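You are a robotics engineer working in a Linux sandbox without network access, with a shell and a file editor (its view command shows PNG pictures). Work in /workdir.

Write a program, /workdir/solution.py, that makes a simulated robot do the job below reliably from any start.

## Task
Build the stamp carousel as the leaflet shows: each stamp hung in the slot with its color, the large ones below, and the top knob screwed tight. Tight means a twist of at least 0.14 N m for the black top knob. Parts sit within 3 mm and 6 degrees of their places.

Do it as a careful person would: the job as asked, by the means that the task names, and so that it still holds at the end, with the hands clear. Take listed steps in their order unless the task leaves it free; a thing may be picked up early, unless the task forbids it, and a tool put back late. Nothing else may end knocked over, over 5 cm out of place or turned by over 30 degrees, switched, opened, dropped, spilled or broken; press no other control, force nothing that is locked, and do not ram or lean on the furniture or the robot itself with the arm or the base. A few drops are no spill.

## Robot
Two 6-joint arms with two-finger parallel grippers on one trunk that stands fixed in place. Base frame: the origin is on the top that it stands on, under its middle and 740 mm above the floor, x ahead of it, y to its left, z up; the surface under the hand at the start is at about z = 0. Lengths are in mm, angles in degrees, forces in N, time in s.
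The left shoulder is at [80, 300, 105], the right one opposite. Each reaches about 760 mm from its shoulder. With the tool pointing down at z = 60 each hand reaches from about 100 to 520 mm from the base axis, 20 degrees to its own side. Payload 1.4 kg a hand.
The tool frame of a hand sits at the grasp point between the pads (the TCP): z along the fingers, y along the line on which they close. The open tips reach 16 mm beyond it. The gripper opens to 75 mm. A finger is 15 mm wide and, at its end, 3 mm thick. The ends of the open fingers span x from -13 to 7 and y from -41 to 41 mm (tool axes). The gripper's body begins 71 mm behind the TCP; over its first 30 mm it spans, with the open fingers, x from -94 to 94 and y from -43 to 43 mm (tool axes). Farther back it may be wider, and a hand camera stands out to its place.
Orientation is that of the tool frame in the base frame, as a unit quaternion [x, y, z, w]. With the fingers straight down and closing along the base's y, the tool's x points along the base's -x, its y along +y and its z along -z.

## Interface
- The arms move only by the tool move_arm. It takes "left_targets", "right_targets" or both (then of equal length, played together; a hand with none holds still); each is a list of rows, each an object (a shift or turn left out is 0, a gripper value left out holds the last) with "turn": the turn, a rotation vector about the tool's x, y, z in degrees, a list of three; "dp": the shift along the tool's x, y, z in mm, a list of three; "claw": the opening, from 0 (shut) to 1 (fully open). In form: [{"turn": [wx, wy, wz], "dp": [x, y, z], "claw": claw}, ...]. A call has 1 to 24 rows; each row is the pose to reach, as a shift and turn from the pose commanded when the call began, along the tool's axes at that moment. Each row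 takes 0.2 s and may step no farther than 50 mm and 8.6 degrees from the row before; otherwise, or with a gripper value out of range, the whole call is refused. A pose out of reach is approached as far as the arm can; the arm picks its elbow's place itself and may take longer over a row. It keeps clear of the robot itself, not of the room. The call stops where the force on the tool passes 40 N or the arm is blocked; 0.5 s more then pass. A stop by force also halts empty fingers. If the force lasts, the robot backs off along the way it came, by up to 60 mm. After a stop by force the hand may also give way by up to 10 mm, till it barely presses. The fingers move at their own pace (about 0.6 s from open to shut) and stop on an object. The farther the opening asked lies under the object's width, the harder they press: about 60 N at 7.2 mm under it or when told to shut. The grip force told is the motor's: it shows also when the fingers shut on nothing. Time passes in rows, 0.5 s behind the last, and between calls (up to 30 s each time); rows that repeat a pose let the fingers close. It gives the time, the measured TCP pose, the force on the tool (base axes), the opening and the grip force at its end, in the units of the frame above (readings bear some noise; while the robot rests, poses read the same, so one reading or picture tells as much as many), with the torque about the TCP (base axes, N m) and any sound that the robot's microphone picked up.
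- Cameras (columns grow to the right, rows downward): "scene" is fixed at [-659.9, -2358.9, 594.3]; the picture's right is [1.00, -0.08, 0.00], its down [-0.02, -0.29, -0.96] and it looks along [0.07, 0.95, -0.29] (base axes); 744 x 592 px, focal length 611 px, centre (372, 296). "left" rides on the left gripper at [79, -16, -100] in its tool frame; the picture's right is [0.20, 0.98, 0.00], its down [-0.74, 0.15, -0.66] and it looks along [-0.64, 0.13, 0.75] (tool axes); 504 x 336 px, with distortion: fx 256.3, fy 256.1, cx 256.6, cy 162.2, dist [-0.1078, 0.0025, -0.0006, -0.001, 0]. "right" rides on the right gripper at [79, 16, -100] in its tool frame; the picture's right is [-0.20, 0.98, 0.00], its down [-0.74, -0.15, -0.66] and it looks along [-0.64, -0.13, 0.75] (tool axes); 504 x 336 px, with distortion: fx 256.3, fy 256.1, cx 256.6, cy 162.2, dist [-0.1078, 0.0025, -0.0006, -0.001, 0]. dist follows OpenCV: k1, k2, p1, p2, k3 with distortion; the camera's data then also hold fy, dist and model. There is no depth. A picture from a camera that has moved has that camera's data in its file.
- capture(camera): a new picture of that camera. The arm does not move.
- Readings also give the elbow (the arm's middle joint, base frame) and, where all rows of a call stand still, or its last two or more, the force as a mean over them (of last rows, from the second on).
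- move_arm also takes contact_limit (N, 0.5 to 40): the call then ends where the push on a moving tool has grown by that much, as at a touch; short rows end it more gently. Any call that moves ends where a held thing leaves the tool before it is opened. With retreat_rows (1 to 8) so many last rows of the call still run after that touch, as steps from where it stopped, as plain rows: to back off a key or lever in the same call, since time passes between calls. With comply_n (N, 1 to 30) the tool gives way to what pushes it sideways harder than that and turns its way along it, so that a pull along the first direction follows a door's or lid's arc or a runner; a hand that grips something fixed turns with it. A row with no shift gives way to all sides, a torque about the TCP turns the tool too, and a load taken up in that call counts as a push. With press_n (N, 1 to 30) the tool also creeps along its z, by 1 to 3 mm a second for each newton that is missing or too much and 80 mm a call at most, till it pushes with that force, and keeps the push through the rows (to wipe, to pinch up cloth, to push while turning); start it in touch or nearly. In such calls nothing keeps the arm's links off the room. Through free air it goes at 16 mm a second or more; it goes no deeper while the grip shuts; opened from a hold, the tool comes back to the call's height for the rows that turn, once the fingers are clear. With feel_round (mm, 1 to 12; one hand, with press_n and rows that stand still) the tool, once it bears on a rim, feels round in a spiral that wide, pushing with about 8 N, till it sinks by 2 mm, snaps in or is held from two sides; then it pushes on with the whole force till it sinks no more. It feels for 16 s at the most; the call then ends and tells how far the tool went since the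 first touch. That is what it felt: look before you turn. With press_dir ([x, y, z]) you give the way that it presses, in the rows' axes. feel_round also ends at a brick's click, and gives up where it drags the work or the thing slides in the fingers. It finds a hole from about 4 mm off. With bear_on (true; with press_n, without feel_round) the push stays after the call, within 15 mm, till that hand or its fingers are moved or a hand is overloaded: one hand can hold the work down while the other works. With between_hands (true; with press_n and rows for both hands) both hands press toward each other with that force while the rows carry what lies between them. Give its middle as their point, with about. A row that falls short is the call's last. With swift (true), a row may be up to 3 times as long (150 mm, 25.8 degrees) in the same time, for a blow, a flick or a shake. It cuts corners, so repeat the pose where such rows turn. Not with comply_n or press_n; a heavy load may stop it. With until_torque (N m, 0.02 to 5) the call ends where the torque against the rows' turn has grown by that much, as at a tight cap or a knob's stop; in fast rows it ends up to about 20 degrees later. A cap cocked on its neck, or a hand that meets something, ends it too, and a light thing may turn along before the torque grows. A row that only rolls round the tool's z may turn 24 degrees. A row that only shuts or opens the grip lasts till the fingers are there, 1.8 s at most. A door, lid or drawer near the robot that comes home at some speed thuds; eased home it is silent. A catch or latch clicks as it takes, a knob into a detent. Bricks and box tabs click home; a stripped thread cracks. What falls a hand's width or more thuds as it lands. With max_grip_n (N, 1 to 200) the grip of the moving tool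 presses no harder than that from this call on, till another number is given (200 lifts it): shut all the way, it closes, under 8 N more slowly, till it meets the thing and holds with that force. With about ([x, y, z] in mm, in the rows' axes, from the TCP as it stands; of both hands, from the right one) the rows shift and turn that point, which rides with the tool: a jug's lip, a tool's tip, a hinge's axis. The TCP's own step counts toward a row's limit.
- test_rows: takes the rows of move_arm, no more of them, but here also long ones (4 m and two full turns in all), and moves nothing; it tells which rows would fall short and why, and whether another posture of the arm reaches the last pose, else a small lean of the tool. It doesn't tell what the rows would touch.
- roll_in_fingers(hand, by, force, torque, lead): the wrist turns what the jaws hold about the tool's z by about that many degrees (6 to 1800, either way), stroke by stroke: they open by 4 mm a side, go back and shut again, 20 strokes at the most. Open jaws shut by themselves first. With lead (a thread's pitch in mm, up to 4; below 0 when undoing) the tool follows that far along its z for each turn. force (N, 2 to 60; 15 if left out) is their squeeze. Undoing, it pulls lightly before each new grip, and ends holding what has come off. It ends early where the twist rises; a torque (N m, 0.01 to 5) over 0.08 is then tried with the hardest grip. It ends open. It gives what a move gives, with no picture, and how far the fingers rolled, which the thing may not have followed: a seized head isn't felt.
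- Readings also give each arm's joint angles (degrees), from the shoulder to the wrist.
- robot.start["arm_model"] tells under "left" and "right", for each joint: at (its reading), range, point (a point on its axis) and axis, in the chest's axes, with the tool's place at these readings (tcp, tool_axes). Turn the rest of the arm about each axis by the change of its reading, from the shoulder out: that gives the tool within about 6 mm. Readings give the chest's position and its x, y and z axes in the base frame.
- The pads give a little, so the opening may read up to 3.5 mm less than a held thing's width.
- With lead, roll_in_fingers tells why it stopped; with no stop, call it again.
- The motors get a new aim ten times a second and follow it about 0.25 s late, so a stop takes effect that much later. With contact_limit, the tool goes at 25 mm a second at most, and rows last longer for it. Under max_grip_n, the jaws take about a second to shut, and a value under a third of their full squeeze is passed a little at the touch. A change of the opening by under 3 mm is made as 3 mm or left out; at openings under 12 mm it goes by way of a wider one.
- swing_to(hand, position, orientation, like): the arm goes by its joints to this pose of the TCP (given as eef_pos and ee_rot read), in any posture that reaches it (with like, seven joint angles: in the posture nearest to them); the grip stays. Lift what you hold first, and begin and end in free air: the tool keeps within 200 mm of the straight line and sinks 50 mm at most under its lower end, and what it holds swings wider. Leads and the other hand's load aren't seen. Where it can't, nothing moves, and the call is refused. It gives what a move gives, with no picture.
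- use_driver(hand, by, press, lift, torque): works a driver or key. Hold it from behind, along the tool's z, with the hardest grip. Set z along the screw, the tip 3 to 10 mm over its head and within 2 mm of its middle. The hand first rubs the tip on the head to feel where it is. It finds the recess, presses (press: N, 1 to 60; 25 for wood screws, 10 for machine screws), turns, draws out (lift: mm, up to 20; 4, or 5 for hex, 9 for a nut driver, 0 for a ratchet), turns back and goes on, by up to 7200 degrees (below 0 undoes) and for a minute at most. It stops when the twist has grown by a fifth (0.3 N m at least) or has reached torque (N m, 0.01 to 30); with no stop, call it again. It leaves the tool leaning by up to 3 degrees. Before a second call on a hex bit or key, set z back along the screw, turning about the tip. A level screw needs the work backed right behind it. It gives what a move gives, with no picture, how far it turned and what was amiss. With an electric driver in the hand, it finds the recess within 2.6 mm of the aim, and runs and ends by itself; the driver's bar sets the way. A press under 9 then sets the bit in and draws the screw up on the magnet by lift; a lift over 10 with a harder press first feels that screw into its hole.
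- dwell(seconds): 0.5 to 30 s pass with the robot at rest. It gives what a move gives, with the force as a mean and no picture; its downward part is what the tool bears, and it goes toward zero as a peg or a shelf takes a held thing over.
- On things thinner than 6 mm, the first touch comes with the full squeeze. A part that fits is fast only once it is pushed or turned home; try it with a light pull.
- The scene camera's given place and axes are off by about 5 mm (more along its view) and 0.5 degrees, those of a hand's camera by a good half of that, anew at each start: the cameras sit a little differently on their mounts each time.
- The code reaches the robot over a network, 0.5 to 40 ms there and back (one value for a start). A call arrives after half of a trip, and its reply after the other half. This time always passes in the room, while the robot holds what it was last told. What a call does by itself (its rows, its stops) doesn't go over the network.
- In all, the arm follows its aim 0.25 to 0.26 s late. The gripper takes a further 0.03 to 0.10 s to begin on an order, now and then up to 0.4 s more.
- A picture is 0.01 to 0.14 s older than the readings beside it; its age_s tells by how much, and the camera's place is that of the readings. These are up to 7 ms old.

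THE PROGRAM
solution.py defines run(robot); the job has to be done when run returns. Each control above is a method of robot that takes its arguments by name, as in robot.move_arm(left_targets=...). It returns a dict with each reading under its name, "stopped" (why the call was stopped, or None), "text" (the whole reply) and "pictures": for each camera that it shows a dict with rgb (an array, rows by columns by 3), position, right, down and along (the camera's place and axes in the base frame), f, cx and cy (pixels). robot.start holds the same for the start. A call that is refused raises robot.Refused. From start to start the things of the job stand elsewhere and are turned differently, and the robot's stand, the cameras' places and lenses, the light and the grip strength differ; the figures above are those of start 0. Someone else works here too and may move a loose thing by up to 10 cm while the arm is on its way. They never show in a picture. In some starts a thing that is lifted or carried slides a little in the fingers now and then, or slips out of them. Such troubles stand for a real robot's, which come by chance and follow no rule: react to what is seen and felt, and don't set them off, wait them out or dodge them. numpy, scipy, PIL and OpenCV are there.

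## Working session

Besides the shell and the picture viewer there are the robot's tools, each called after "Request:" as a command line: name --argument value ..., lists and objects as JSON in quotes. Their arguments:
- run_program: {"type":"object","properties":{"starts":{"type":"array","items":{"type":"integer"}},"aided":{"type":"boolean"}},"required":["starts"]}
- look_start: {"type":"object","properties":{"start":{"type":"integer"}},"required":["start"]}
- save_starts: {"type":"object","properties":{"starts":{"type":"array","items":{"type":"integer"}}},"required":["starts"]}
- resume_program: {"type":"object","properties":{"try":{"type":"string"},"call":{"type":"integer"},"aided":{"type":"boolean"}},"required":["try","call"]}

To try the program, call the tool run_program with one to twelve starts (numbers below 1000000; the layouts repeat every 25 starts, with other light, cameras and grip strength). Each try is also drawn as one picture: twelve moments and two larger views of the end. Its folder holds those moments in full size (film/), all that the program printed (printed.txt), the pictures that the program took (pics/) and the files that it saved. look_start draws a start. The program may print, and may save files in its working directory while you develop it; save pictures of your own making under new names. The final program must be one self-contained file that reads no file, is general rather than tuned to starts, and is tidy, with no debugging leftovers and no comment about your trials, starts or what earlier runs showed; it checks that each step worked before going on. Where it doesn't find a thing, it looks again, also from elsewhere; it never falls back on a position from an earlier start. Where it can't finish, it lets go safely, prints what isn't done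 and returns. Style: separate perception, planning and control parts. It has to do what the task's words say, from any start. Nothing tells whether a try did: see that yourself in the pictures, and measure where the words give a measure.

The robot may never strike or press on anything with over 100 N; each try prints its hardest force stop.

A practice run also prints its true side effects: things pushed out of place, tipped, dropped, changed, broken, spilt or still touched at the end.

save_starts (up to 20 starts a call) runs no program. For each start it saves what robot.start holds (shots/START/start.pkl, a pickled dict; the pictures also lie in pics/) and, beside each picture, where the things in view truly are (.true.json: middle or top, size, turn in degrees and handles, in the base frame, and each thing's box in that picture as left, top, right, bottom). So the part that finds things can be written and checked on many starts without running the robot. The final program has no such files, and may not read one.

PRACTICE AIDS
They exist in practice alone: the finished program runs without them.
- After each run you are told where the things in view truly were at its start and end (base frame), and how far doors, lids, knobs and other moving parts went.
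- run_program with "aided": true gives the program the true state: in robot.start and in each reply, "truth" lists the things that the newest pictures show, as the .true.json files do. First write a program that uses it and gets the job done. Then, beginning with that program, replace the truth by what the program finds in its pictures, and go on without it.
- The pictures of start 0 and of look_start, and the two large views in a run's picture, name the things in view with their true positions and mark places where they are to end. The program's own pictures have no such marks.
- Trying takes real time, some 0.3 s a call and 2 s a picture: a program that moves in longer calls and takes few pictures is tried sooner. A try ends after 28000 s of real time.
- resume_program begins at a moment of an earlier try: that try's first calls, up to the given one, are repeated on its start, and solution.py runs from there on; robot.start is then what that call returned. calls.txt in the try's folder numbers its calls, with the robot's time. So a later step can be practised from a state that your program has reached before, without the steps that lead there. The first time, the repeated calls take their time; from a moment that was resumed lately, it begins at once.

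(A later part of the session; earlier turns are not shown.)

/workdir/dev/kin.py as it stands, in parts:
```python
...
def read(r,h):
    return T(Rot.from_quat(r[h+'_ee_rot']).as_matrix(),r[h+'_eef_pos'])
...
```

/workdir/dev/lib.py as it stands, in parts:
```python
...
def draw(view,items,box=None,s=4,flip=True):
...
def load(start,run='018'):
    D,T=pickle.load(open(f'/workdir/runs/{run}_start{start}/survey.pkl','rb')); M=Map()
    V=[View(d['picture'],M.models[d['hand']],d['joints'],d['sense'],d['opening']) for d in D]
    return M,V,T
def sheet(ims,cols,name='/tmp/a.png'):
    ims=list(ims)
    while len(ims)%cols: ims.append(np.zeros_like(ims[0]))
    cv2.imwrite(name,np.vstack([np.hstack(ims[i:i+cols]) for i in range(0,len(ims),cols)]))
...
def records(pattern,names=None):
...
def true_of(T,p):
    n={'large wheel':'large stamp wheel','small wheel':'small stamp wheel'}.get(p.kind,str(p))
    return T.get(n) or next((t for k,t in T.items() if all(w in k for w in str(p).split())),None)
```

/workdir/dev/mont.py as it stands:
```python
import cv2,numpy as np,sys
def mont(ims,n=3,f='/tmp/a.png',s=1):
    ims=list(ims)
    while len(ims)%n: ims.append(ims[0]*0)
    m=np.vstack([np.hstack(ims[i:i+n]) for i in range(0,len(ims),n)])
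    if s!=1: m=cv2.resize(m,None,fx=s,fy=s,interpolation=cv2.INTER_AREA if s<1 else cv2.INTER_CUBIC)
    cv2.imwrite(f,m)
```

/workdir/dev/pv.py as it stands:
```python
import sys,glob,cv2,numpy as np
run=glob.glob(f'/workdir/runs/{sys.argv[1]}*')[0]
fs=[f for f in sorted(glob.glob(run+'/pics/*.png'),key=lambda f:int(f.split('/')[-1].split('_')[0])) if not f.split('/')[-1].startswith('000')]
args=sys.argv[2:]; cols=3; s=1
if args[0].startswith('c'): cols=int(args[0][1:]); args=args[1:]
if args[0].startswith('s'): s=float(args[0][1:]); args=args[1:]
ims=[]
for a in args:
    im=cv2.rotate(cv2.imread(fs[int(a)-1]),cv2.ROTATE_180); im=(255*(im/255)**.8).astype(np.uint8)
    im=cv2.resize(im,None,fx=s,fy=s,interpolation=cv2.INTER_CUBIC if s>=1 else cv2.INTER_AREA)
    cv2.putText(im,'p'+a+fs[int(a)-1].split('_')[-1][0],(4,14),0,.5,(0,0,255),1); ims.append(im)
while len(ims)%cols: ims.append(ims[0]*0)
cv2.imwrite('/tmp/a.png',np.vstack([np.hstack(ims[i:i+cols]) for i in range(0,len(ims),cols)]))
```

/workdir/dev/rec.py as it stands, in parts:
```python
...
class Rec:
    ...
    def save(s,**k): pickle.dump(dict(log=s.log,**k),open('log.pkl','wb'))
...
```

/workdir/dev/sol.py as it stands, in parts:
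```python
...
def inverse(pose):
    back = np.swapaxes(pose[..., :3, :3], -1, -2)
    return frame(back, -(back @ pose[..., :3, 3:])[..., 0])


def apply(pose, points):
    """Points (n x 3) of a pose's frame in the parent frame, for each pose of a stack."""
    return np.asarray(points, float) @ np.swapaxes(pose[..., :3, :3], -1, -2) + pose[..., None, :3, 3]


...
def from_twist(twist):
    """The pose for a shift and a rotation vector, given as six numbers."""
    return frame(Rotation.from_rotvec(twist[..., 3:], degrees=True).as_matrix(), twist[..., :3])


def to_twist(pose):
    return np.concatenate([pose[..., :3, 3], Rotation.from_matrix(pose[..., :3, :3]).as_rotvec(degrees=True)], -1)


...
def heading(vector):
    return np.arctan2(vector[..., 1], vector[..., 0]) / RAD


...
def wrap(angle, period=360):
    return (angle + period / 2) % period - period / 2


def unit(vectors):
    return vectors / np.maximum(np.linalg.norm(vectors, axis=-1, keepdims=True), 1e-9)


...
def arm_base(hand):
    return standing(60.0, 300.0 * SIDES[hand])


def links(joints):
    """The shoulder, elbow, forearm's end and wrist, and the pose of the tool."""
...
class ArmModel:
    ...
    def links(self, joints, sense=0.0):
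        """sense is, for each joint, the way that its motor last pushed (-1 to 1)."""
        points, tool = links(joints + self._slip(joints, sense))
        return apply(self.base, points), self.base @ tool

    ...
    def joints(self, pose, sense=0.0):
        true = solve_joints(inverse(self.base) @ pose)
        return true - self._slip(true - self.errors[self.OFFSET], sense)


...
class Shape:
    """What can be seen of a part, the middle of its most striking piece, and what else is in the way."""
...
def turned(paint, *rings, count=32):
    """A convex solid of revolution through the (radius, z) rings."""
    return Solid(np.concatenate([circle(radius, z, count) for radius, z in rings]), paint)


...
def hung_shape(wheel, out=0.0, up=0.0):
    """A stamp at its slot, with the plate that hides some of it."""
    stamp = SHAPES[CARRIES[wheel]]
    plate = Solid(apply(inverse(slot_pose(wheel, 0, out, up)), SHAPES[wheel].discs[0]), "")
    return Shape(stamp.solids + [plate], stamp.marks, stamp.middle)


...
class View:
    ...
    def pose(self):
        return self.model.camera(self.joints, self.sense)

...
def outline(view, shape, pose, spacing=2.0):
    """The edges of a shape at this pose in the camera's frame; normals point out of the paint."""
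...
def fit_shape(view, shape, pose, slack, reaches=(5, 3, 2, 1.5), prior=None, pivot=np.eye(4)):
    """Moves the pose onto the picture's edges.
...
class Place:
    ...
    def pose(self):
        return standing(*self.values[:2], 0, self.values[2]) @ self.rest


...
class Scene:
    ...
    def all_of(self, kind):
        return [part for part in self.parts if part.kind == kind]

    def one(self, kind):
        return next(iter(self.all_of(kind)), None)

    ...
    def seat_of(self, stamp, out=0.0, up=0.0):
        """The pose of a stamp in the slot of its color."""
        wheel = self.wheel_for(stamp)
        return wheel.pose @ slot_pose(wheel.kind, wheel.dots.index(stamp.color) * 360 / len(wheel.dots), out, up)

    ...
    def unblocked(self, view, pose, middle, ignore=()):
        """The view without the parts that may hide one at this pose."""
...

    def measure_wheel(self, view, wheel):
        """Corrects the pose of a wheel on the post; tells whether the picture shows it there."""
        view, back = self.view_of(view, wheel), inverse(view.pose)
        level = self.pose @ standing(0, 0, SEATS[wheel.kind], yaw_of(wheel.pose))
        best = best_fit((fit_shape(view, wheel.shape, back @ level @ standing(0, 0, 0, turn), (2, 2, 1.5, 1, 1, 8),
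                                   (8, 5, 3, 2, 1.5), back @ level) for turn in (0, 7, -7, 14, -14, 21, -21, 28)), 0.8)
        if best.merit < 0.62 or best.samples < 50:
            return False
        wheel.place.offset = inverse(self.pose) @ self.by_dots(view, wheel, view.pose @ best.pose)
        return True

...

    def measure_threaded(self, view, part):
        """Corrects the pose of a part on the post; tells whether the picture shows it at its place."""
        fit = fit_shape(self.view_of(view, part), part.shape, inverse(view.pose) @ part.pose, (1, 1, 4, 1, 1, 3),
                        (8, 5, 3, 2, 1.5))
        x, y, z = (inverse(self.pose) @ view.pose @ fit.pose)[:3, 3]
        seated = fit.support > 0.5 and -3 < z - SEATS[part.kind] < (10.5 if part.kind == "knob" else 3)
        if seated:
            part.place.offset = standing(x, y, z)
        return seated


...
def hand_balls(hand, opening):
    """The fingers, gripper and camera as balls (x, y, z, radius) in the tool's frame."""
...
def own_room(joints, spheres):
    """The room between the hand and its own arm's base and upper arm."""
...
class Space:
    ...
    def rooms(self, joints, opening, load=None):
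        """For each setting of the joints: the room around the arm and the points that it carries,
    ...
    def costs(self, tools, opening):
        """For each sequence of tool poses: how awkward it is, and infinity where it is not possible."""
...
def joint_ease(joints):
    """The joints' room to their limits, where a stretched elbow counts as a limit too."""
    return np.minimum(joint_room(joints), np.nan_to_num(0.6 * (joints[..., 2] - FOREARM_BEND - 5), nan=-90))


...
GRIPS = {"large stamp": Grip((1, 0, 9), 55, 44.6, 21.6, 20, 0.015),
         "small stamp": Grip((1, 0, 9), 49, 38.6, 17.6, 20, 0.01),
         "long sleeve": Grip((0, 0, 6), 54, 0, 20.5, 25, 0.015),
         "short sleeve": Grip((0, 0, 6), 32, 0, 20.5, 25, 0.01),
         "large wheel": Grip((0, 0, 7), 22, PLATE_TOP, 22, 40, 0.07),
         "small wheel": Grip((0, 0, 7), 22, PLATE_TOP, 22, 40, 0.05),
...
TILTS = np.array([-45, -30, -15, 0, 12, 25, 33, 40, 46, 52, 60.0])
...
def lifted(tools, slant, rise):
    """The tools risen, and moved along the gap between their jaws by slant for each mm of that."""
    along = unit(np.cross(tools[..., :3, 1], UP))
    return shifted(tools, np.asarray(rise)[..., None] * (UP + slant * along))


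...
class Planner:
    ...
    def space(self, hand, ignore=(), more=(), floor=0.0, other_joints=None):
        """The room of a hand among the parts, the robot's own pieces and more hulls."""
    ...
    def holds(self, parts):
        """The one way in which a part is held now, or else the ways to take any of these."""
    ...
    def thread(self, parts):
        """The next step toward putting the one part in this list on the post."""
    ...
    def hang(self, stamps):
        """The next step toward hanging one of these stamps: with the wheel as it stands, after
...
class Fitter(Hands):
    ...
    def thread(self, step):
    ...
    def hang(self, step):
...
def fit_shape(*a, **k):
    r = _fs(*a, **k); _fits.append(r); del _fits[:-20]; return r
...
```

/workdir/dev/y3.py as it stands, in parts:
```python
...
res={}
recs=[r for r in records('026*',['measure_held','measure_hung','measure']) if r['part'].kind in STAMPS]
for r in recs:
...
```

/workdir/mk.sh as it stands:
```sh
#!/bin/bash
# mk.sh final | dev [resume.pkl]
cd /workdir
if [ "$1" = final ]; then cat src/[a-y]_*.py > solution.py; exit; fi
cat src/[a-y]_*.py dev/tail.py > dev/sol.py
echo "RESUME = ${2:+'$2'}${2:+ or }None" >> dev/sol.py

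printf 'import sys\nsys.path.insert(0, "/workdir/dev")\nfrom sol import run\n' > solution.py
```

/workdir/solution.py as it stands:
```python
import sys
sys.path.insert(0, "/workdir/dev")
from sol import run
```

```bash
cd /workdir; cat > dev/z1.py <<'E'
from lib import *
ims=[]
for r in records('026_start22',['measure_held']):
    if r['index'] in (45,47,80,97,103):
        v=r['view'](); S=r['S']; p=r['part']; T=r['truth']
        t=true_of(T,p); f=T.get('foot with post') or next(T[k] for k in T if 'foot' in k)
        print(r['index'],'model sleeve-post',p.pose[:3,3]-S.pose[:3,3],'true',np.subtract(t['centre'],f['centre']),t['tilt'], 'foot model',S.pose[:2,3],f['centre'], v.joints)
        post=Shape([turned('x',(4,150),(4,208))],[],0)
        ims.append(draw(v,[(p.shape,inverse(v.pose)@p.pose,(255,255,0)),(post,inverse(v.pose)@S.pose,(0,255,0))],(150,0,220,260),2))
sheet(ims[:3],3)
E
cd dev; python3 z1.py
```

```text
Traceback (most recent call last):
  File "/workdir/dev/z1.py", line 6, in <module>
    t=true_of(T,p); f=T.get('foot with post') or next(T[k] for k in T if 'foot' in k)
                                                 ~~~~^^^^^^^^^^^^^^^^^^^^^^^^^^^^^^^^
StopIteration
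```

View /tmp/a.png

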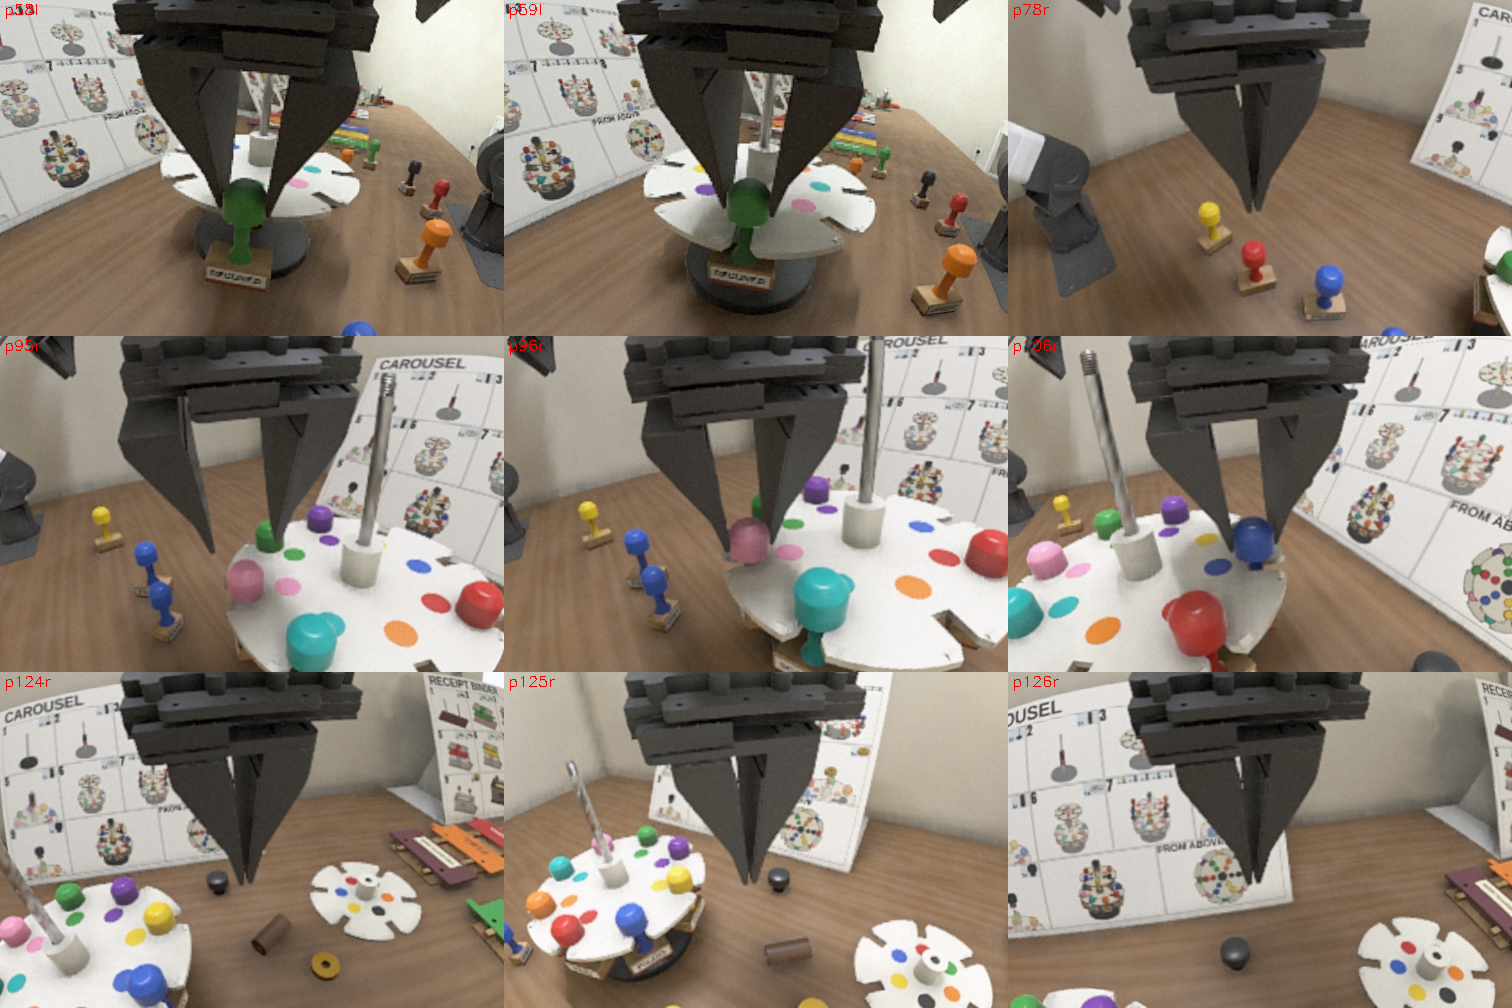

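```bash
cd /workdir/dev; python3 - <<'E'
from lib import *
r=next(records('026_start22',['measure_held'])); print(list(r['truth'])); print(r['truth']['long sleeve'])
E
sed -i "s/f=T.get('foot with post') or next(T\[k\] for k in T if 'foot' in k)/f=next(T[k] for k in T if 'foot' in k or 'post' in k or 'stand' in k or 'base' in k)/" z1.py; python3 z1.py
```

```text
['long wooden sleeve', 'large stamp wheel', 'large red stamp', 'large blue stamp', 'large yellow stamp', 'large purple stamp', 'large green stamp', 'large pink stamp', 'large teal stamp', 'large orange stamp', 'short wooden sleeve', 'small stamp wheel', 'small black stamp', 'small orange stamp', 'small green stamp', 'small red stamp', 'small blue stamp', 'small yellow stamp', 'brass collar', 'black top knob']Traceback (most recent call last):
  File "<stdin>", line 2, in <module>
KeyError: 'long sleeve'
Traceback (most recent call last):
  File "/workdir/dev/z1.py", line 6, in <module>
    t=true_of(T,p); f=next(T[k] for k in T if 'foot' in k or 'post' in k or 'stand' in k or 'base' in k)
                      ~~~~^^^^^^^^^^^^^^^^^^^^^^^^^^^^^^^^^^^^^^^^^^^^^^^^^^^^^^^^^^^^^^^^^^^^^^^^^^^^^^
StopIteration
```

```bash
cd /workdir/dev; cat > z1.py <<'E'
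from lib import *
ims=[]
R=list(records('026_start22',['measure_held','measure_threaded']))
f=next(true_of(r['truth'],r['part']) for r in R if r['name']=='measure_threaded')
for r in R:
    if r['index'] in (45,47,49,80,97,103):
        v=r['view'](); S=r['S']; p=r['part']; T=r['truth']
        t=true_of(T,p)
        print(r['index'],'model sleeve-post',p.pose[:3,3]-S.pose[:3,3],'true',np.subtract(t['centre'],f['centre']),t['tilt'], 'foot model',S.pose[:2,3],f['centre'], v.joints)
        post=Shape([turned('x',(4,150),(4,208))],[],0)
        ims.append(draw(v,[(p.shape,inverse(v.pose)@p.pose,(255,255,0)),(post,inverse(v.pose)@S.pose,(0,255,0))],(150,0,220,260),2))
sheet([ims[0],ims[1],ims[-1]],3)
E
python3 z1.py
```

```text
45 model sleeve-post [  1.13  -1.18 220.41] true [  5.   1. 200.] 1 foot model [345.02 230.72] [336.0, 239.0, 51.0] [-13.19 -29.89 109.93  46.01  -4.39  -4.4 ]
47 model sleeve-post [  1.97  -0.37 218.38] true [  4.  -1. 196.] 1 foot model [345.02 230.72] [336.0, 239.0, 51.0] [-13.8  -29.98 110.68  45.49  -5.42  -5.6 ]
49 model sleeve-post [ -0.78  -1.3  217.49] true [  2.   0. 195.] 1 foot model [345.02 230.72] [336.0, 239.0, 51.0] [-14.89 -31.33 112.15  44.6   -7.51  -6.82]
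80 model sleeve-post [  1.25  -1.68 219.14] true [  4.   0. 197.] 1 foot model [345.02 230.72] [336.0, 239.0, 51.0] [-30.16 -27.1  111.01  46.03 -41.32 -26.89]
97 model sleeve-post [  0.71   0.18 217.77] true [  4.   2. 196.] 0 foot model [345.02 230.72] [336.0, 239.0, 51.0] [  5.75 -30.71 115.52  40.52  36.01  17.37]
103 model sleeve-post [  2.24  -3.5  217.72] true [  5.  -3. 196.] 0 foot model [345.02 230.72] [336.0, 239.0, 51.0] [  6.43 -29.25 114.79  40.91  39.5   19.51]
```

View /tmp/a.png

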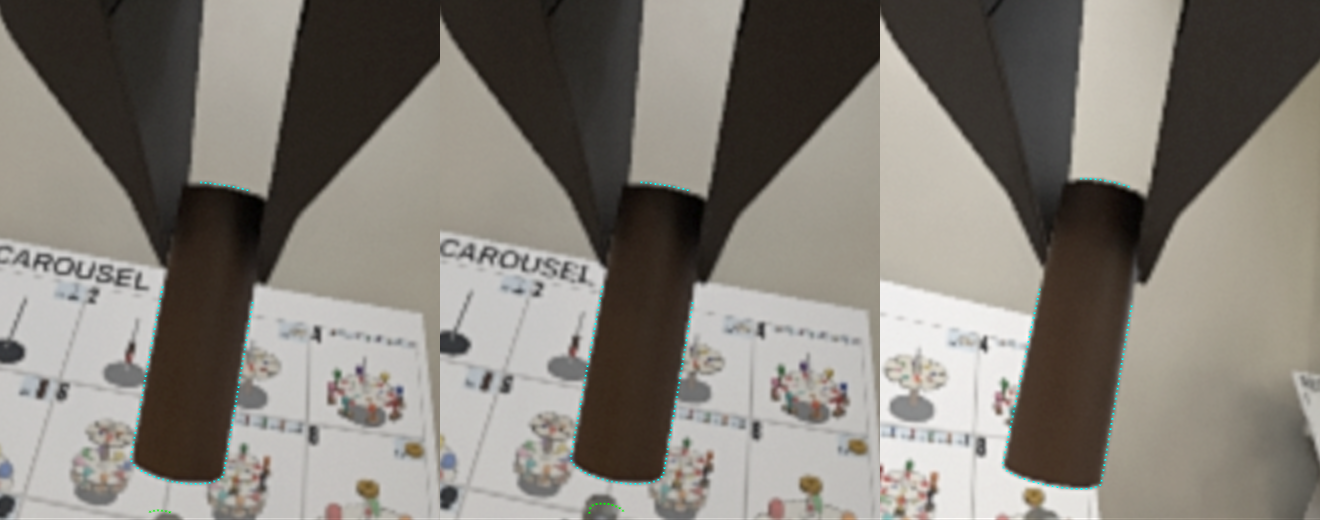

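```bash
cd /workdir; ls runs/026_start22/st | sort -n | head -4; touch dev/VERBOSE; echo 140 > dev/UNTIL; ./mk.sh dev /workdir/runs/026_start22/st/131.pkl; sed -i 's/^_wrap(Job, .build., lambda s: _JOB.append(s))/_wrap(Job, "build", lambda s: _JOB.append(s))/' dev/tail.py
```

```text
122.pkl
131.pkl
198.pkl
265.pkl
```

Request:
resume_program --try "026_start22" --call 131 --aided true

```text
start 22: the program ran to its end; ended at 369 s after 60 calls; force stops 0; side effects: none; picture: runs/027_start22/film.png
truly, at the start (base frame, mm): long wooden sleeve middle [491.0, 51.0, 33.0], turned -157.0 degrees; large stamp wheel middle [450.0, 475.0, 15.0], turned -70.0 degrees; large red stamp middle [175.0, 524.0, 32.0], turned -144.0 degrees; large blue stamp middle [292.0, 466.0, 32.0], turned -36.0 degrees; large yellow stamp middle [286.0, 585.0, 32.0], turned -124.0 degrees; large purple stamp middle [217.0, 455.0, 32.0], turned -14.0 degrees; large green stamp middle [295.0, 359.0, 32.0], turned 84.0 degrees; large pink stamp middle [238.0, 526.0, 32.0], turned 14.0 degrees; large teal stamp middle [119.0, 644.0, 32.0], turned -140.0 degrees; large orange stamp middle [24.0, 443.0, 32.0], turned 106.0 degrees; short wooden sleeve middle [305.0, 118.0, 23.0], turned 164.0 degrees; small stamp wheel middle [363.0, -8.0, 15.0], turned 178.0 degrees; small black stamp middle [142.0, 171.0, 29.0], turned -150.0 degrees; small orange stamp middle [501.0, 285.0, 29.0], turned -116.0 degrees; small green stamp middle [154.0, 374.0, 29.0], turned 96.0 degrees; small red stamp middle [226.0, 17.0, 29.0], turned 106.0 degrees
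truly, at the end (base frame, mm): long wooden sleeve middle [335.0, 239.0, 51.0], turned -144.0 degrees; large stamp wheel middle [450.0, 475.0, 15.0], turned -70.0 degrees; large red stamp middle [175.0, 524.0, 32.0], turned -144.0 degrees; large blue stamp middle [292.0, 466.0, 32.0], turned -36.0 degrees; large green stamp middle [295.0, 359.0, 32.0], turned 84.0 degrees; large teal stamp middle [119.0, 644.0, 32.0], turned -140.0 degrees; large orange stamp middle [24.0, 443.0, 32.0], turned 106.0 degrees; short wooden sleeve middle [305.0, 118.0, 23.0], turned 164.0 degrees; small stamp wheel middle [363.0, -8.0, 15.0], turned 178.0 degrees; small black stamp middle [142.0, 171.0, 29.0], turned -150.0 degrees; small orange stamp middle [501.0, 285.0, 29.0], turned -116.0 degrees; small red stamp middle [226.0, 17.0, 29.0], turned 106.0 degrees; small blue stamp middle [445.0, 263.0, 29.0], turned 71.0 degrees; small yellow stamp middle [451.0, 105.0, 29.0], turned -142.0 degrees; brass collar middle [260.0, -35.0, 4.0], turned -92.0 degrees; black top knob middle [116.0, 427.0, 15.0], turned 90.0 degrees
calls 191 pics 14 clock 369 real 42 cpu 1
```

```bash
cd /workdir; grep -v held runs/027_start22/trace.txt | grep -v "slide rest" | awk '/push/||/caught/||/tapped/||NR>26' | cut -c1-170
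```

```text
[135 p1 263s]      slide push miss [ 2.8  0.1 10.6] part [  5.   -0.4 209.9] strain [-1.  -0.1  1.4 -0.2 -0.6  0.3]
[139 p2 270s]      slide push miss [ 2.4 -0.5 10.8] part [  5.1  -1.4 210.1] strain [-0.6 -0.   1.5 -0.2 -0.6  0.6]
[143 p3 278s]      slide push miss [ 2.3 -0.9 10.7] part [  6.5  -1.5 210. ] strain [-0.7  0.1  1.4 -0.1  0.6  0.9]
[147 p4 285s]      slide push miss [ 2.9 -1.  10.6] part [  4.6  -3.6 209.9] strain [ 0.7 -0.2  1.5 -0.1 -0.4 -0.2]
[151 p5 292s]      slide push miss [ 2.3 -0.1 10.9] part [  2.5  -1.1 210.1] strain [-0.6  0.1  1.4 -0.2 -0.  -1. ]
[155 p6 300s]      slide push miss [ 2.5  0.3 10.9] part [  6.3  -1.7 210.2] strain [-1.1  0.2  1.3 -0.1 -1.  -0.7]
[159 p7 307s]      slide push miss [ 2.9 -0.6 10.6] part [  6.2   0.9 209.9] strain [-0.8  0.1  1.3  0.  -0.2 -0.7]
[163 p8 314s]      slide push miss [ 1.6 -0.2 10.6] part [  1.9   2.2 209.9] strain [-1.4  0.6  1.2 -0.1 -1.4 -0.8]
[167 p9 321s]      slide push miss [ 2.7 -0.9 10.9] part [  2.5  -3.4 210.2] strain [-0.8  0.   1.4 -0.1 -0.3 -1.1]
[171 p10 328s]      slide push miss [ 2.8 -0.2 10.9] part [  6.4   0.3 210.1] strain [-1.2 -0.3  1.5 -0.2 -1.1 -0.8]
[175 p11 336s]      slide push miss [ 2.3 -0.9 10.3] part [  7.   -3.8 209.5] strain [-0.8  0.   1.3 -0.1 -0.7 -1.1]
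[179 p12 343s]      slide push miss [-0.1 -0.1 -0.2] part [ -4.9   0.5 198.8] strain [ 0.9 -1.5  1.2 -1.3  1.4  1.3]
[179 p12 343s]   tapped in [ -4.9   0.5 198.8]
[180 p12 344s]      slide push miss [-0.5 -3.5 -0.1] part [ -3.7   2.2 198.7] strain [ 1.9 -0.1  0.6 -0.7  0.6  1.5]
[181 p12 346s]      slide push miss [1.7 3.7 1. ] part [ -4.   -0.7 199.9] strain [-1.3  0.4 -0.4  1.4  0.1 -1.8]
[182 p12 348s]      slide touch miss [ 0.7 -0.4  1.2] part [ -2.9   0.3 200.5] strain [0.2 0.1 0.  0.2 0.2 0.2]
[182 p12 348s]   caught True [ -2.9   0.3 200.5]
[183 p12 352s]      slide touch miss [-1.   0.8 -1.2] part [ -4.1   1.1 161.4] strain [ 0.   0.3 -0.1 -0.1  0.3  0.4]
[184 p12 355s]      slide touch miss [-0.5  0.2  0. ] part [ -4.2   1.  126.2] strain [-0.  -0.1  0.2 -0.3  0.  -0.2]
[185 p12 358s]      slide touch miss [-0.9  0.2  0.6] part [-4.5  1.1 90.4] strain [ 0.1  0.8 -0.1 -0.1 -0.  -0.2]
[186 p12 362s]      slide touch miss [-0.3  0.5  0. ] part [-4.4  1.5 53.4] strain [ 0.1  0.4 -0.1  0.   0.2  0. ]
[187 p12 365s]      slide touch miss [1.1 0.5 3.9] part [-2.4  1.7 21. ] strain [ 0.   1.1  0.1 -0.   0.2 -0. ]
[188 p13 365s]   release at [-2.8  1.8 20.9]
[190 p14 366s]   threaded False sup 0.93 n 160 x1 [ 0.  0. 18.]
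[191 p14 369s]      slide roughly miss [ 2.2 -1.7  4.2] part None strain [-0.7  1.6 -1.2  1.9 -1.2 -1.3]
```

```bash
cd /workdir/runs; for d in 022_start6 023_start6 025_start* 026_start*; do echo -n "$d: "; awk '/ POST /{n=0; what=$5" "$6" "$7; for(i=1;i<=NF;i++) if($i=="tilt") t=$(i+1)} /  held /{n++} /caught True/{sub(/.*caught True/,""); printf "%s t%s n%d %s; ", what,t,n,$0}' $d/trace.txt; echo; done | tr -s ' '
```

```text
022_start6: right long sleeve t60 n1 [ -0.4 -0.4 199.5]; left large wheel t46 n1 [ -1.7 0.5 200.7]; left short sleeve t38 n16 [ -0.4 -0.4 206.1]; right small wheel t33 n1 [ -0.6 0. 199.4]; 
023_start6: 
025_start1: right long sleeve t61 n5 [ 0.8 -0.6 186.5]; left large wheel t46 n1 [ -1.6 1.3 194.8]; 
025_start11: right long sleeve t60 n3 [ -0.4 0.7 206.1]; right large wheel t-30 n1 [ -0.1 0.4 197. ]; 
025_start22: left long sleeve t60 n4 [ -1.9 1.1 198.1]; left large wheel t46 n1 [ -3.6 2.1 196.4]; 
025_start7: left long sleeve t59 n2 [ -0.6 -0.2 198.9]; left large wheel t46 n1 [ -0.8 -1.2 197.9]; 
026_start1: left long sleeve t58 n1 [ -1. -0.2 202.4]; left large wheel t46 n1 [ -0.6 0.9 199.3]; left short sleeve t33 n1 [ -0.4 0.4 199.8]; left small wheel t33 n1 [ -0.2 0.7 198.8]; left collar cost t-29 n1 [ 0.8 0.5 199.4]; left knob cost t35 n1 [ 1.1 0.7 204.3]; 
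026_start11: right long sleeve t60 n3 [ -0.7 -0.3 201.3]; right large wheel t46 n1 [ -1.2 -0.2 197.2]; 
026_start22: left long sleeve t67 n8 [ -1.5 -0.9 209.7]; left large wheel t46 n8 [ -5.3 -0.2 201.1]; left short sleeve t51 n1 [ -2.9 1.7 200. ]; left small wheel t33 n1 [ -3.3 2. 198.7]; left collar cost t40 n2 [ -1. 0.5 197.4]; left knob cost t33 n2 [ -0.1 0.7 204.4]; 
026_start7: left long sleeve t59 n2 [ -0.9 -0.7 204.1]; 
```

```bash
cd /workdir; echo 366 > dev/UNTIL; ./mk.sh dev /workdir/runs/026_start11/st/365.pkl; cat > dev/z2.py <<'E'
from p1 import *
import json
job=pickle.load(open(max(glob.glob('/workdir/runs/026_start7/st/*'),key=lambda f:int(f.split('/')[-1][:-4])),'rb'))
S=job.scene; P=job.planner; w=S.one('large wheel'); print(w.pose[:3,3],w.lost,P.hands,S.pose[:2,3],P.bench)
g=GRIPS[w.kind]
for hand in ['left']:
    m=S.map.models[hand]; sp=P.space(hand,[w])
    tools=w.pose@g.grasps; j=m.joints(tools); e=joint_ease(j)
    for k,t in enumerate(TILTS):
        h=e[:,k].argmax(); print(t,h,e[h,k].round(1),j[h,k], sp.rooms(j[h,k][None],g.opening))
E
cd dev; python3 z2.py; grep -n "large wheel" ../runs/026_start7/trace.txt | tail -5 | cut -c1-200
```

```text
[463.18 816.33   0.  ] False ['left', 'right'] [323.01 444.69] Bench(sides=(np.float64(-455.3062271806375), np.float64(1079.6937728193625)), front=np.float64(533.0071216345373), leaflets_end=np.float64(709.6937728193625), other_work=np.float64(66.6937728193625))
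-45.0 19 -20.8 [  62.63   65.97   43.76   36.18   35.27 -138.75] (array([-99.]), array([-99.]))
-30.0 26 -29.7 [ 45.72  68.54  30.11  53.12 -15.34 147.69] (array([-99.]), array([-99.]))
-15.0 0 -90.0 [46.38   nan   nan   nan   nan 43.1 ] (array([-99.]), array([-99.]))
0.0 0 -90.0 [48.97   nan   nan   nan   nan 46.84] (array([-99.]), array([-99.]))
12.0 0 -90.0 [51.37   nan   nan   nan   nan 48.73] (array([-99.]), array([-99.]))
25.0 0 -90.0 [54.2    nan   nan   nan   nan 49.59] (array([-99.]), array([-99.]))
33.0 0 -90.0 [56.     nan   nan   nan   nan 49.38] (array([-99.]), array([-99.]))
40.0 0 -90.0 [57.57   nan   nan   nan   nan 48.61] (array([-99.]), array([-99.]))
46.0 5 11.7 [52.14 63.29 38.24 29.54  2.66  0.06] (array([-4.62]), array([13.7]))
52.0 5 22.6 [52.21 55.72 56.51 12.84  2.91  0.02] (array([-6.88]), array([-1.52]))
60.0 5 31.7 [52.3  50.81 71.65 -5.4   3.23 -0.09] (array([-8.74]), array([-21.85]))
48:[150 p44 307s]   refind large wheel (np.float64(130.0), 0.66) False [0. 0.] 0 label 0.0
50:[153 p45 309s]   refind large wheel (np.float64(130.0), 0.66) False [0. 0.] 0 label 0.0
52:[156 p46 311s]   refind large wheel (np.float64(240.0), 0.66) False [0. 0.] 0 label 0.0
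55:[159 p47 314s]   refind large wheel (np.float64(240.0), 0.66) False [0. 0.] 0 label 0.0
57:[162 p48 317s]   refind large wheel (np.float64(240.0), 0.66) True [ 72.9 -54.7] 1 label 0.0
```

Request:
resume_program --try "026_start11" --call 365 --aided true

```text
start 11: the program ran to its end; ended at 741 s after 8 calls; force stops 0; side effects: none; picture: runs/028_start11/film.png
truly, at the start (base frame, mm): long wooden sleeve middle [504.0, -325.0, 33.0], turned 65.0 degrees; large stamp wheel middle [421.0, 55.0, 15.0], turned -50.0 degrees; large red stamp middle [203.0, 70.0, 32.0], turned 149.0 degrees; large yellow stamp middle [205.0, 153.0, 32.0], turned -178.0 degrees; large purple stamp middle [339.0, 261.0, 32.0], turned 158.0 degrees; large green stamp middle [410.0, 248.0, 32.0], turned -102.0 degrees; large pink stamp middle [65.0, -153.0, 32.0], turned 63.0 degrees; large teal stamp middle [229.0, 264.0, 32.0], turned 41.0 degrees; large orange stamp middle [169.0, -183.0, 32.0], turned -150.0 degrees; short wooden sleeve middle [360.0, -290.0, 23.0], turned -120.0 degrees; small stamp wheel middle [422.0, -456.0, 15.0], turned -175.0 degrees; small black stamp middle [158.0, -392.0, 29.0], turned 109.0 degrees; small orange stamp middle [264.0, -371.0, 29.0], turned -71.0 degrees; small green stamp middle [233.0, -187.0, 29.0], turned 92.0 degrees; small red stamp middle [132.0, -324.0, 29.0], turned -164.0 degrees; small yellow stamp middle [272.0, -279.0, 29.0], turned -169.0 degrees
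truly, at the end (base frame, mm): long wooden sleeve middle [335.0, -160.0, 51.0], turned 86.0 degrees; large stamp wheel middle [335.0, -160.0, 98.0], turned -70.0 degrees; large red stamp middle [358.0, -225.0, 76.0], turned 17.0 degrees; large blue stamp middle [235.0, 13.0, 32.0], turned -42.0 degrees; large yellow stamp middle [205.0, 153.0, 32.0], turned -178.0 degrees; large purple stamp middle [364.0, -97.0, 75.0], turned 152.0 degrees; large green stamp middle [311.0, -95.0, 74.0], turned -161.0 degrees; large pink stamp middle [272.0, -131.0, 74.0], turned -117.0 degrees; large teal stamp middle [270.0, -182.0, 74.0], turned -72.0 degrees; large orange stamp middle [169.0, -183.0, 32.0], turned -150.0 degrees; short wooden sleeve middle [360.0, -290.0, 23.0], turned -120.0 degrees; small stamp wheel middle [422.0, -456.0, 15.0], turned -175.0 degrees; small black stamp middle [158.0, -392.0, 29.0], turned 109.0 degrees; small orange stamp middle [264.0, -371.0, 29.0], turned -71.0 degrees; small green stamp middle [219.0, -472.0, 29.0], turned 0.0 degrees; small red stamp middle [132.0, -324.0, 29.0], turned -164.0 degrees
Trying again: the fingers did not get round the large yellow stamp.
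calls 373 pics 1 clock 741 real 5 cpu 1
```

```bash
cd /workdir; cat runs/028_start11/trace.txt | cut -c1-170; python3 dev/pv.py 026_start7 c3 42 43 48; cp /tmp/a.png /tmp/b.png; ls runs/028_start11/film | tail -3; sed -n 40,47p runs/026_start7/trace.txt | cut -c1-150
```

```text
[365 p0 0s] TAKE left large yellow stamp cost 2.1 tilt 40 way 0 ang 0.0 [207.5 150.7   0. ]
[369 p0 733s]      slide rest miss [ 4.1 -0.8  2.8] part None strain [-0.7  0.6 -0.   1.3  0.5 -2.9]
[370 p1 733s]   seen sup 0.86 n 159 x1 [ 0.1 -1.  -0.5 -0.3 -0.  -1. ] label 6.3
[371 p1 736s]      slide rest miss [ 4.2 -2.7  3.9] part None strain [-0.5  1.2 -0.1  1.5  0.4 -2.3]
[372 p1 739s]      slide rest miss [ 3.7 -1.3  2.9] part None strain [-0.4  0.6 -0.1  1.2  0.5 -2.7]
[373 p1 741s]      slide roughly miss [ 3.9 -2.6  4.9] part None strain [-0.3  1.5 -0.9  2.5  1.4 -3.6]
[373 p1 741s]   TROUBLE the fingers did not get round the large yellow stamp
09_491s.png
10_605s.png
11_741s.png
[139 p41 293s]   release at [-122.4  274.3   -0.5]
[142 p42 297s]   seen sup 0.90 n 184 x1 [ 0.2  0.8 -1.6  0.5 -0.4 -2.3] label 2.0
[143 p42 298s] TAKE left large wheel cost 4.0 tilt 46 way 1 ang 0.0 [390.3 871.1   0. ]
[147 p43 304s]   seen sup 0.13 n 246 x1 False label 0.0
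[147 p43 304s]   refind large wheel (125, 0.66) False [0. 0.] 0 label 0.0
[147 p43 304s]   TROUBLE the large wheel is not where it was
[147 p43 304s] SEARCH large wheel
[147 p43 304s]   close look [390.2 871.1  20. ]
```

View /tmp/b.png

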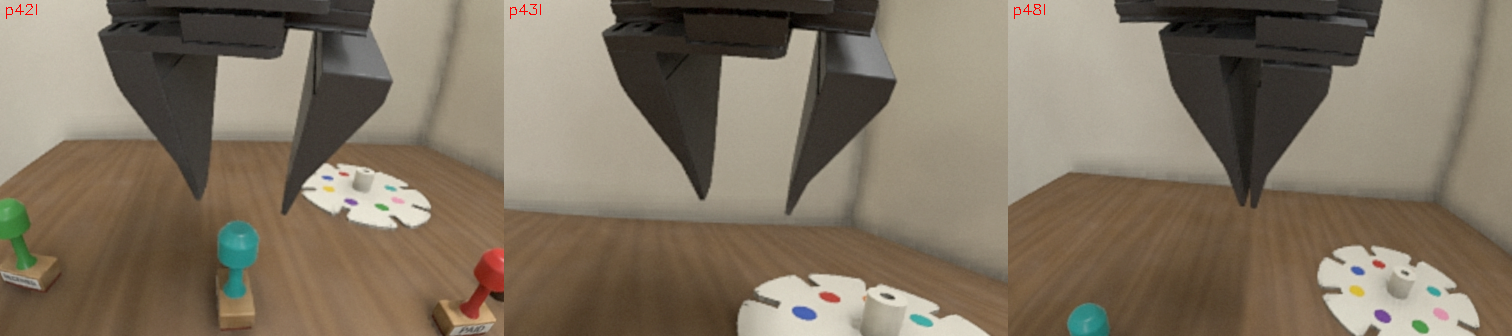

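```bash
cd /workdir; grep -B3 "robot's body" runs/026_start1/trace.txt | cut -c1-140; cat > dev/z3.py <<'E'
from p1 import *
def job_at(run,n): return pickle.load(open(f'/workdir/runs/{run}/st/{n}.pkl','rb'))
job=pickle.load(open(max(glob.glob('/workdir/runs/026_start7/st/*'),key=lambda f:int(f.split('/')[-1][:-4])),'rb'))
S=job.scene; P=job.planner; w=S.one('large wheel')
for o in S.parts:
    if o is not w and o.resting:
        o.lost=True; h=P.holds([w]); o.lost=False
        if h: print('blocker',o,o.pose[:2,3],h[0].costs.min())
import re
for run in ('026_start22','026_start1'):
    L=open(f'/workdir/runs/{run}/trace.txt').read().splitlines()
    for i,l in enumerate(L):
        if "robot's body" in l and 'TROUBLE' in l:
            k=max(j for j in range(i) if ' TAKE ' in L[j]); n=int(L[k][1:].split()[0]); job=job_at(run,n); S=job.scene; P=job.planner
            name=L[k].split(' TAKE ')[1].split(' cost')[0].split(' ',1)[1]; p=next(q for q in S.parts if str(q)==name)
            st=(P.hang([q for q in S.all_of(p.kind) if not q.fitted]) if p.kind in STAMPS else P.thread([p]))
            m=S.map.models[st.hand]; loc=hand_balls(st.hand,GRIPS[p.kind].opening)
            for rise in (0,15,30):
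                j=m.joints(lifted(st.pose@st.grasp,WAYS[st.way][0],rise)); pts,tool=links(j); c=apply(tool,loc[:,:3])
                d1=np.hypot(c[:,0],c[:,1])-loc[:,3]; cw=apply(arm_base(st.hand),c); d2=np.hypot(cw[:,0]+50,cw[:,1])-loc[:,3]
                print(name,st.part,rise,j.round(),'own',own_room(j[None],loc).round(),'base axis',d1.min().round(),c[d1.argmin()].round(),loc[d1.argmin()].round(),'trunk',d2.min().round(),cw[d2.argmin()].round())
E
cd dev; python3 z3.py
```

```text
[588 p155 1214s]   threaded True sup 0.66 n 95 x1 [ -0.2   0.2 189.1]
[589 p155 1215s] TAKE left knob cost 0.2 tilt 33 way 0 ang 0.0 [128.8  66.6   0. ]
[594 p156 1225s]   seen sup 0.99 n 93 x1 [-0.9  0.5  0.7  0.1 -0.   2.5] label 0.0
[597 p156 1231s]   TROUBLE row 9 (row 9: the arm would meet the robot's body; short by 4.0 mm and 0.0 degrees)
blocker short sleeve [416.22 687.1 ] 0.8732831146874915
blocker large red stamp [350.53 672.81] 0.8854444298029696
large orange stamp large orange stamp 0 [ 70. -33. 143.  73. -35. -88.] own [15.] base axis 68.0 [ 16.  93. 162.] [ -19.   26. -102.   27.] trunk 385.0 [ 67. 379. 130.]
large orange stamp large orange stamp 15 [ 74. -34. 140.  75. -35. -84.] own [23.] base axis 70.0 [  9.  96. 176.] [ -19.   26. -102.   27.] trunk 386.0 [ 60. 382. 145.]
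large orange stamp large orange stamp 30 [ 77. -35. 136.  76. -34. -79.] own [33.] base axis 72.0 [  2.  99. 191.] [ -19.   26. -102.   27.] trunk 387.0 [ 53. 385. 159.]
knob knob 0 [ 37. -36. 154.  56. -33. -71.] own [10.] base axis 65.0 [ 58.  72. 118.] [ -19.   26. -102.   27.] trunk 355.0 [188. 299.  63.]
knob knob 15 [ 37. -37. 151.  61. -33. -71.] own [12.] base axis 65.0 [ 58.  72. 133.] [ -19.   26. -102.   27.] trunk 355.0 [188. 299.  79.]
knob knob 30 [ 37. -38. 148.  64. -33. -71.] own [12.] base axis 65.0 [ 58.  72. 148.] [ -19.   26. -102.   27.] trunk 355.0 [188. 299.  94.]
knob knob 0 [ 79. -28. 150.  62.  31.  87.] own [14.] base axis 70.0 [30. 77. 89.] [ -3. -40. -73.  12.] trunk 388.0 [ -2. 412.  72.]
knob knob 15 [ 79. -29. 147.  67.  31.  87.] own [14.] base axis 70.0 [ 30.  77. 104.] [ -3. -40. -73.  12.] trunk 388.0 [ -2. 412.  87.]
knob knob 30 [ 79. -30. 144.  71.  31.  87.] own [15.] base axis 70.0 [ 30.  76. 119.] [ -3. -40. -73.  12.] trunk 388.0 [ -2. 412. 102.]
knob knob 0 [-71. -22. 149.  21.   2.   2.] own [26.] base axis 82.0 [  21. -107.   70.] [  87.  -17. -110.   27.] trunk 145.0 [111.  60. 146.]
knob knob 15 [-71. -24. 147.  26.   2.   2.] own [25.] base axis 81.0 [  21. -106.   85.] [  87.  -17. -110.   27.] trunk 145.0 [112.  60. 161.]
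knob knob 30 [-71. -25. 144.  30.   2.   2.] own [25.] base axis 81.0 [  22. -106.  101.] [  87.  -17. -110.   27.] trunk 146.0 [112.  60. 176.]
```

```bash
cd /workdir; rm dev/VERBOSE dev/UNTIL; cat > dev/z4.py <<'E'
from lib import *
rows=[]; ims=[]
for r in records('026*',['measure_wheel']):
    S=r['S']; w=r['part']; T=r['truth']; v=None
    hung=[s for s in S.all_of(CARRIES[w.kind]) if getattr(s.place,'base',None) is w]
    if not hung: continue
    v=r['view']()
    if not S.measure_wheel(v,w): continue
    tw=true_of(T,w)
    for s in hung:
        t=true_of(T,s); d=np.subtract(t['centre'],tw['centre']); n=WHEELS[w.kind]
        out=np.hypot(*d[:2])-n[0]+SEAT_INSET
        if abs(out)>6: continue
        slot=heading(d); ty=wrap(t['yaw']-90-tw['yaw']-(np.round((slot-tw['yaw'])/(360/n[1]))*360/n[1]))
        if abs(ty)>20: continue
        seat=S.seat_of(s); u=S.unblocked(v,seat,s.shape.middle,[s,w]); sh=hung_shape(w.kind)
        k=(outline(u,sh,inverse(u.pose)@seat).paints=='wood').sum()
        if k<8: continue
        f=fit_shape(u,sh,inverse(u.pose)@seat,(1,2,0.4,0.7,0.7,5),(6,4,3,2,1.5))
        m=to_twist(inverse(seat)@u.pose@f.pose)
        piv=to_twist(from_twist(0.01*np.eye(6)))
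        sd=np.sqrt(np.linalg.inv(f.information+np.diag(np.array([1,2,.4,.7,.7,50.])**-2))[5,5])
        eye=(inverse(seat)@u.pose)[:3,3]
        rows.append((w.kind=='large wheel',k,sd,f.support,m[5]-ty,-m[1]-out,ty,np.linalg.norm(eye),np.arcsin(unit(eye)[2])/RAD,wrap(heading(eye)+90),r['index']))
R=np.array(rows,float); np.save('/tmp/z4.npy',R)
for L in (1,0):
  for lo,hi in ((8,15),(15,25),(25,40),(40,60),(60,200)):
    X=R[(R[:,0]==L)&(R[:,1]>=lo)&(R[:,1]<hi)&(R[:,3]>0.6)]
    if len(X): print(L,lo,hi,len(X),'sd',np.median(X[:,2]).round(2),'yaw err pct',np.percentile(X[:,4],[2,16,50,84,98]),'out',np.percentile(X[:,5],[2,50,98]))
E
cd dev; time python3 z4.py
```

```text
1 8 15 17 sd 1.82 yaw err pct [-2.07 -1.53 -0.15  2.56  2.95] out [-1.98 -1.03  0.48]
1 15 25 4 sd 1.59 yaw err pct [-0.35 -0.13  0.34  1.54  2.36] out [-1.98 -0.03  0.77]
1 25 40 8 sd 0.78 yaw err pct [-2.62 -0.56  0.45  0.87  5.51] out [-2.13 -1.54 -0.33]
1 40 60 25 sd 0.6 yaw err pct [-4.06 -1.22  0.04  1.03  1.59] out [-4.16 -1.96 -0.44]
1 60 200 5 sd 0.67 yaw err pct [-3.59 -3.44 -2.3  -0.83  0.01] out [-4.91 -1.46 -0.35]
0 8 15 5 sd 2.97 yaw err pct [-2.11 -2.06  1.46  2.15  2.22] out [-0.99  0.09  0.22]
0 15 25 10 sd 1.71 yaw err pct [-2.59 -2.02 -0.24  1.9   2.89] out [-1.03  0.02  1.17]
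0 25 40 11 sd 0.95 yaw err pct [-3.38 -1.47  0.4   1.81  2.38] out [-2.84 -0.94  0.63]
0 40 60 2 sd 0.98 yaw err pct [-2.   -1.54 -0.44  0.66  1.11] out [-1.3  -1.09 -0.87]
0 60 200 1 sd 0.84 yaw err pct [0. 0. 0. 0. 0.] out [-0.66 -0.66 -0.66]
real	0m9.464s
user	0m9.426s
sys	0m0.172s
```

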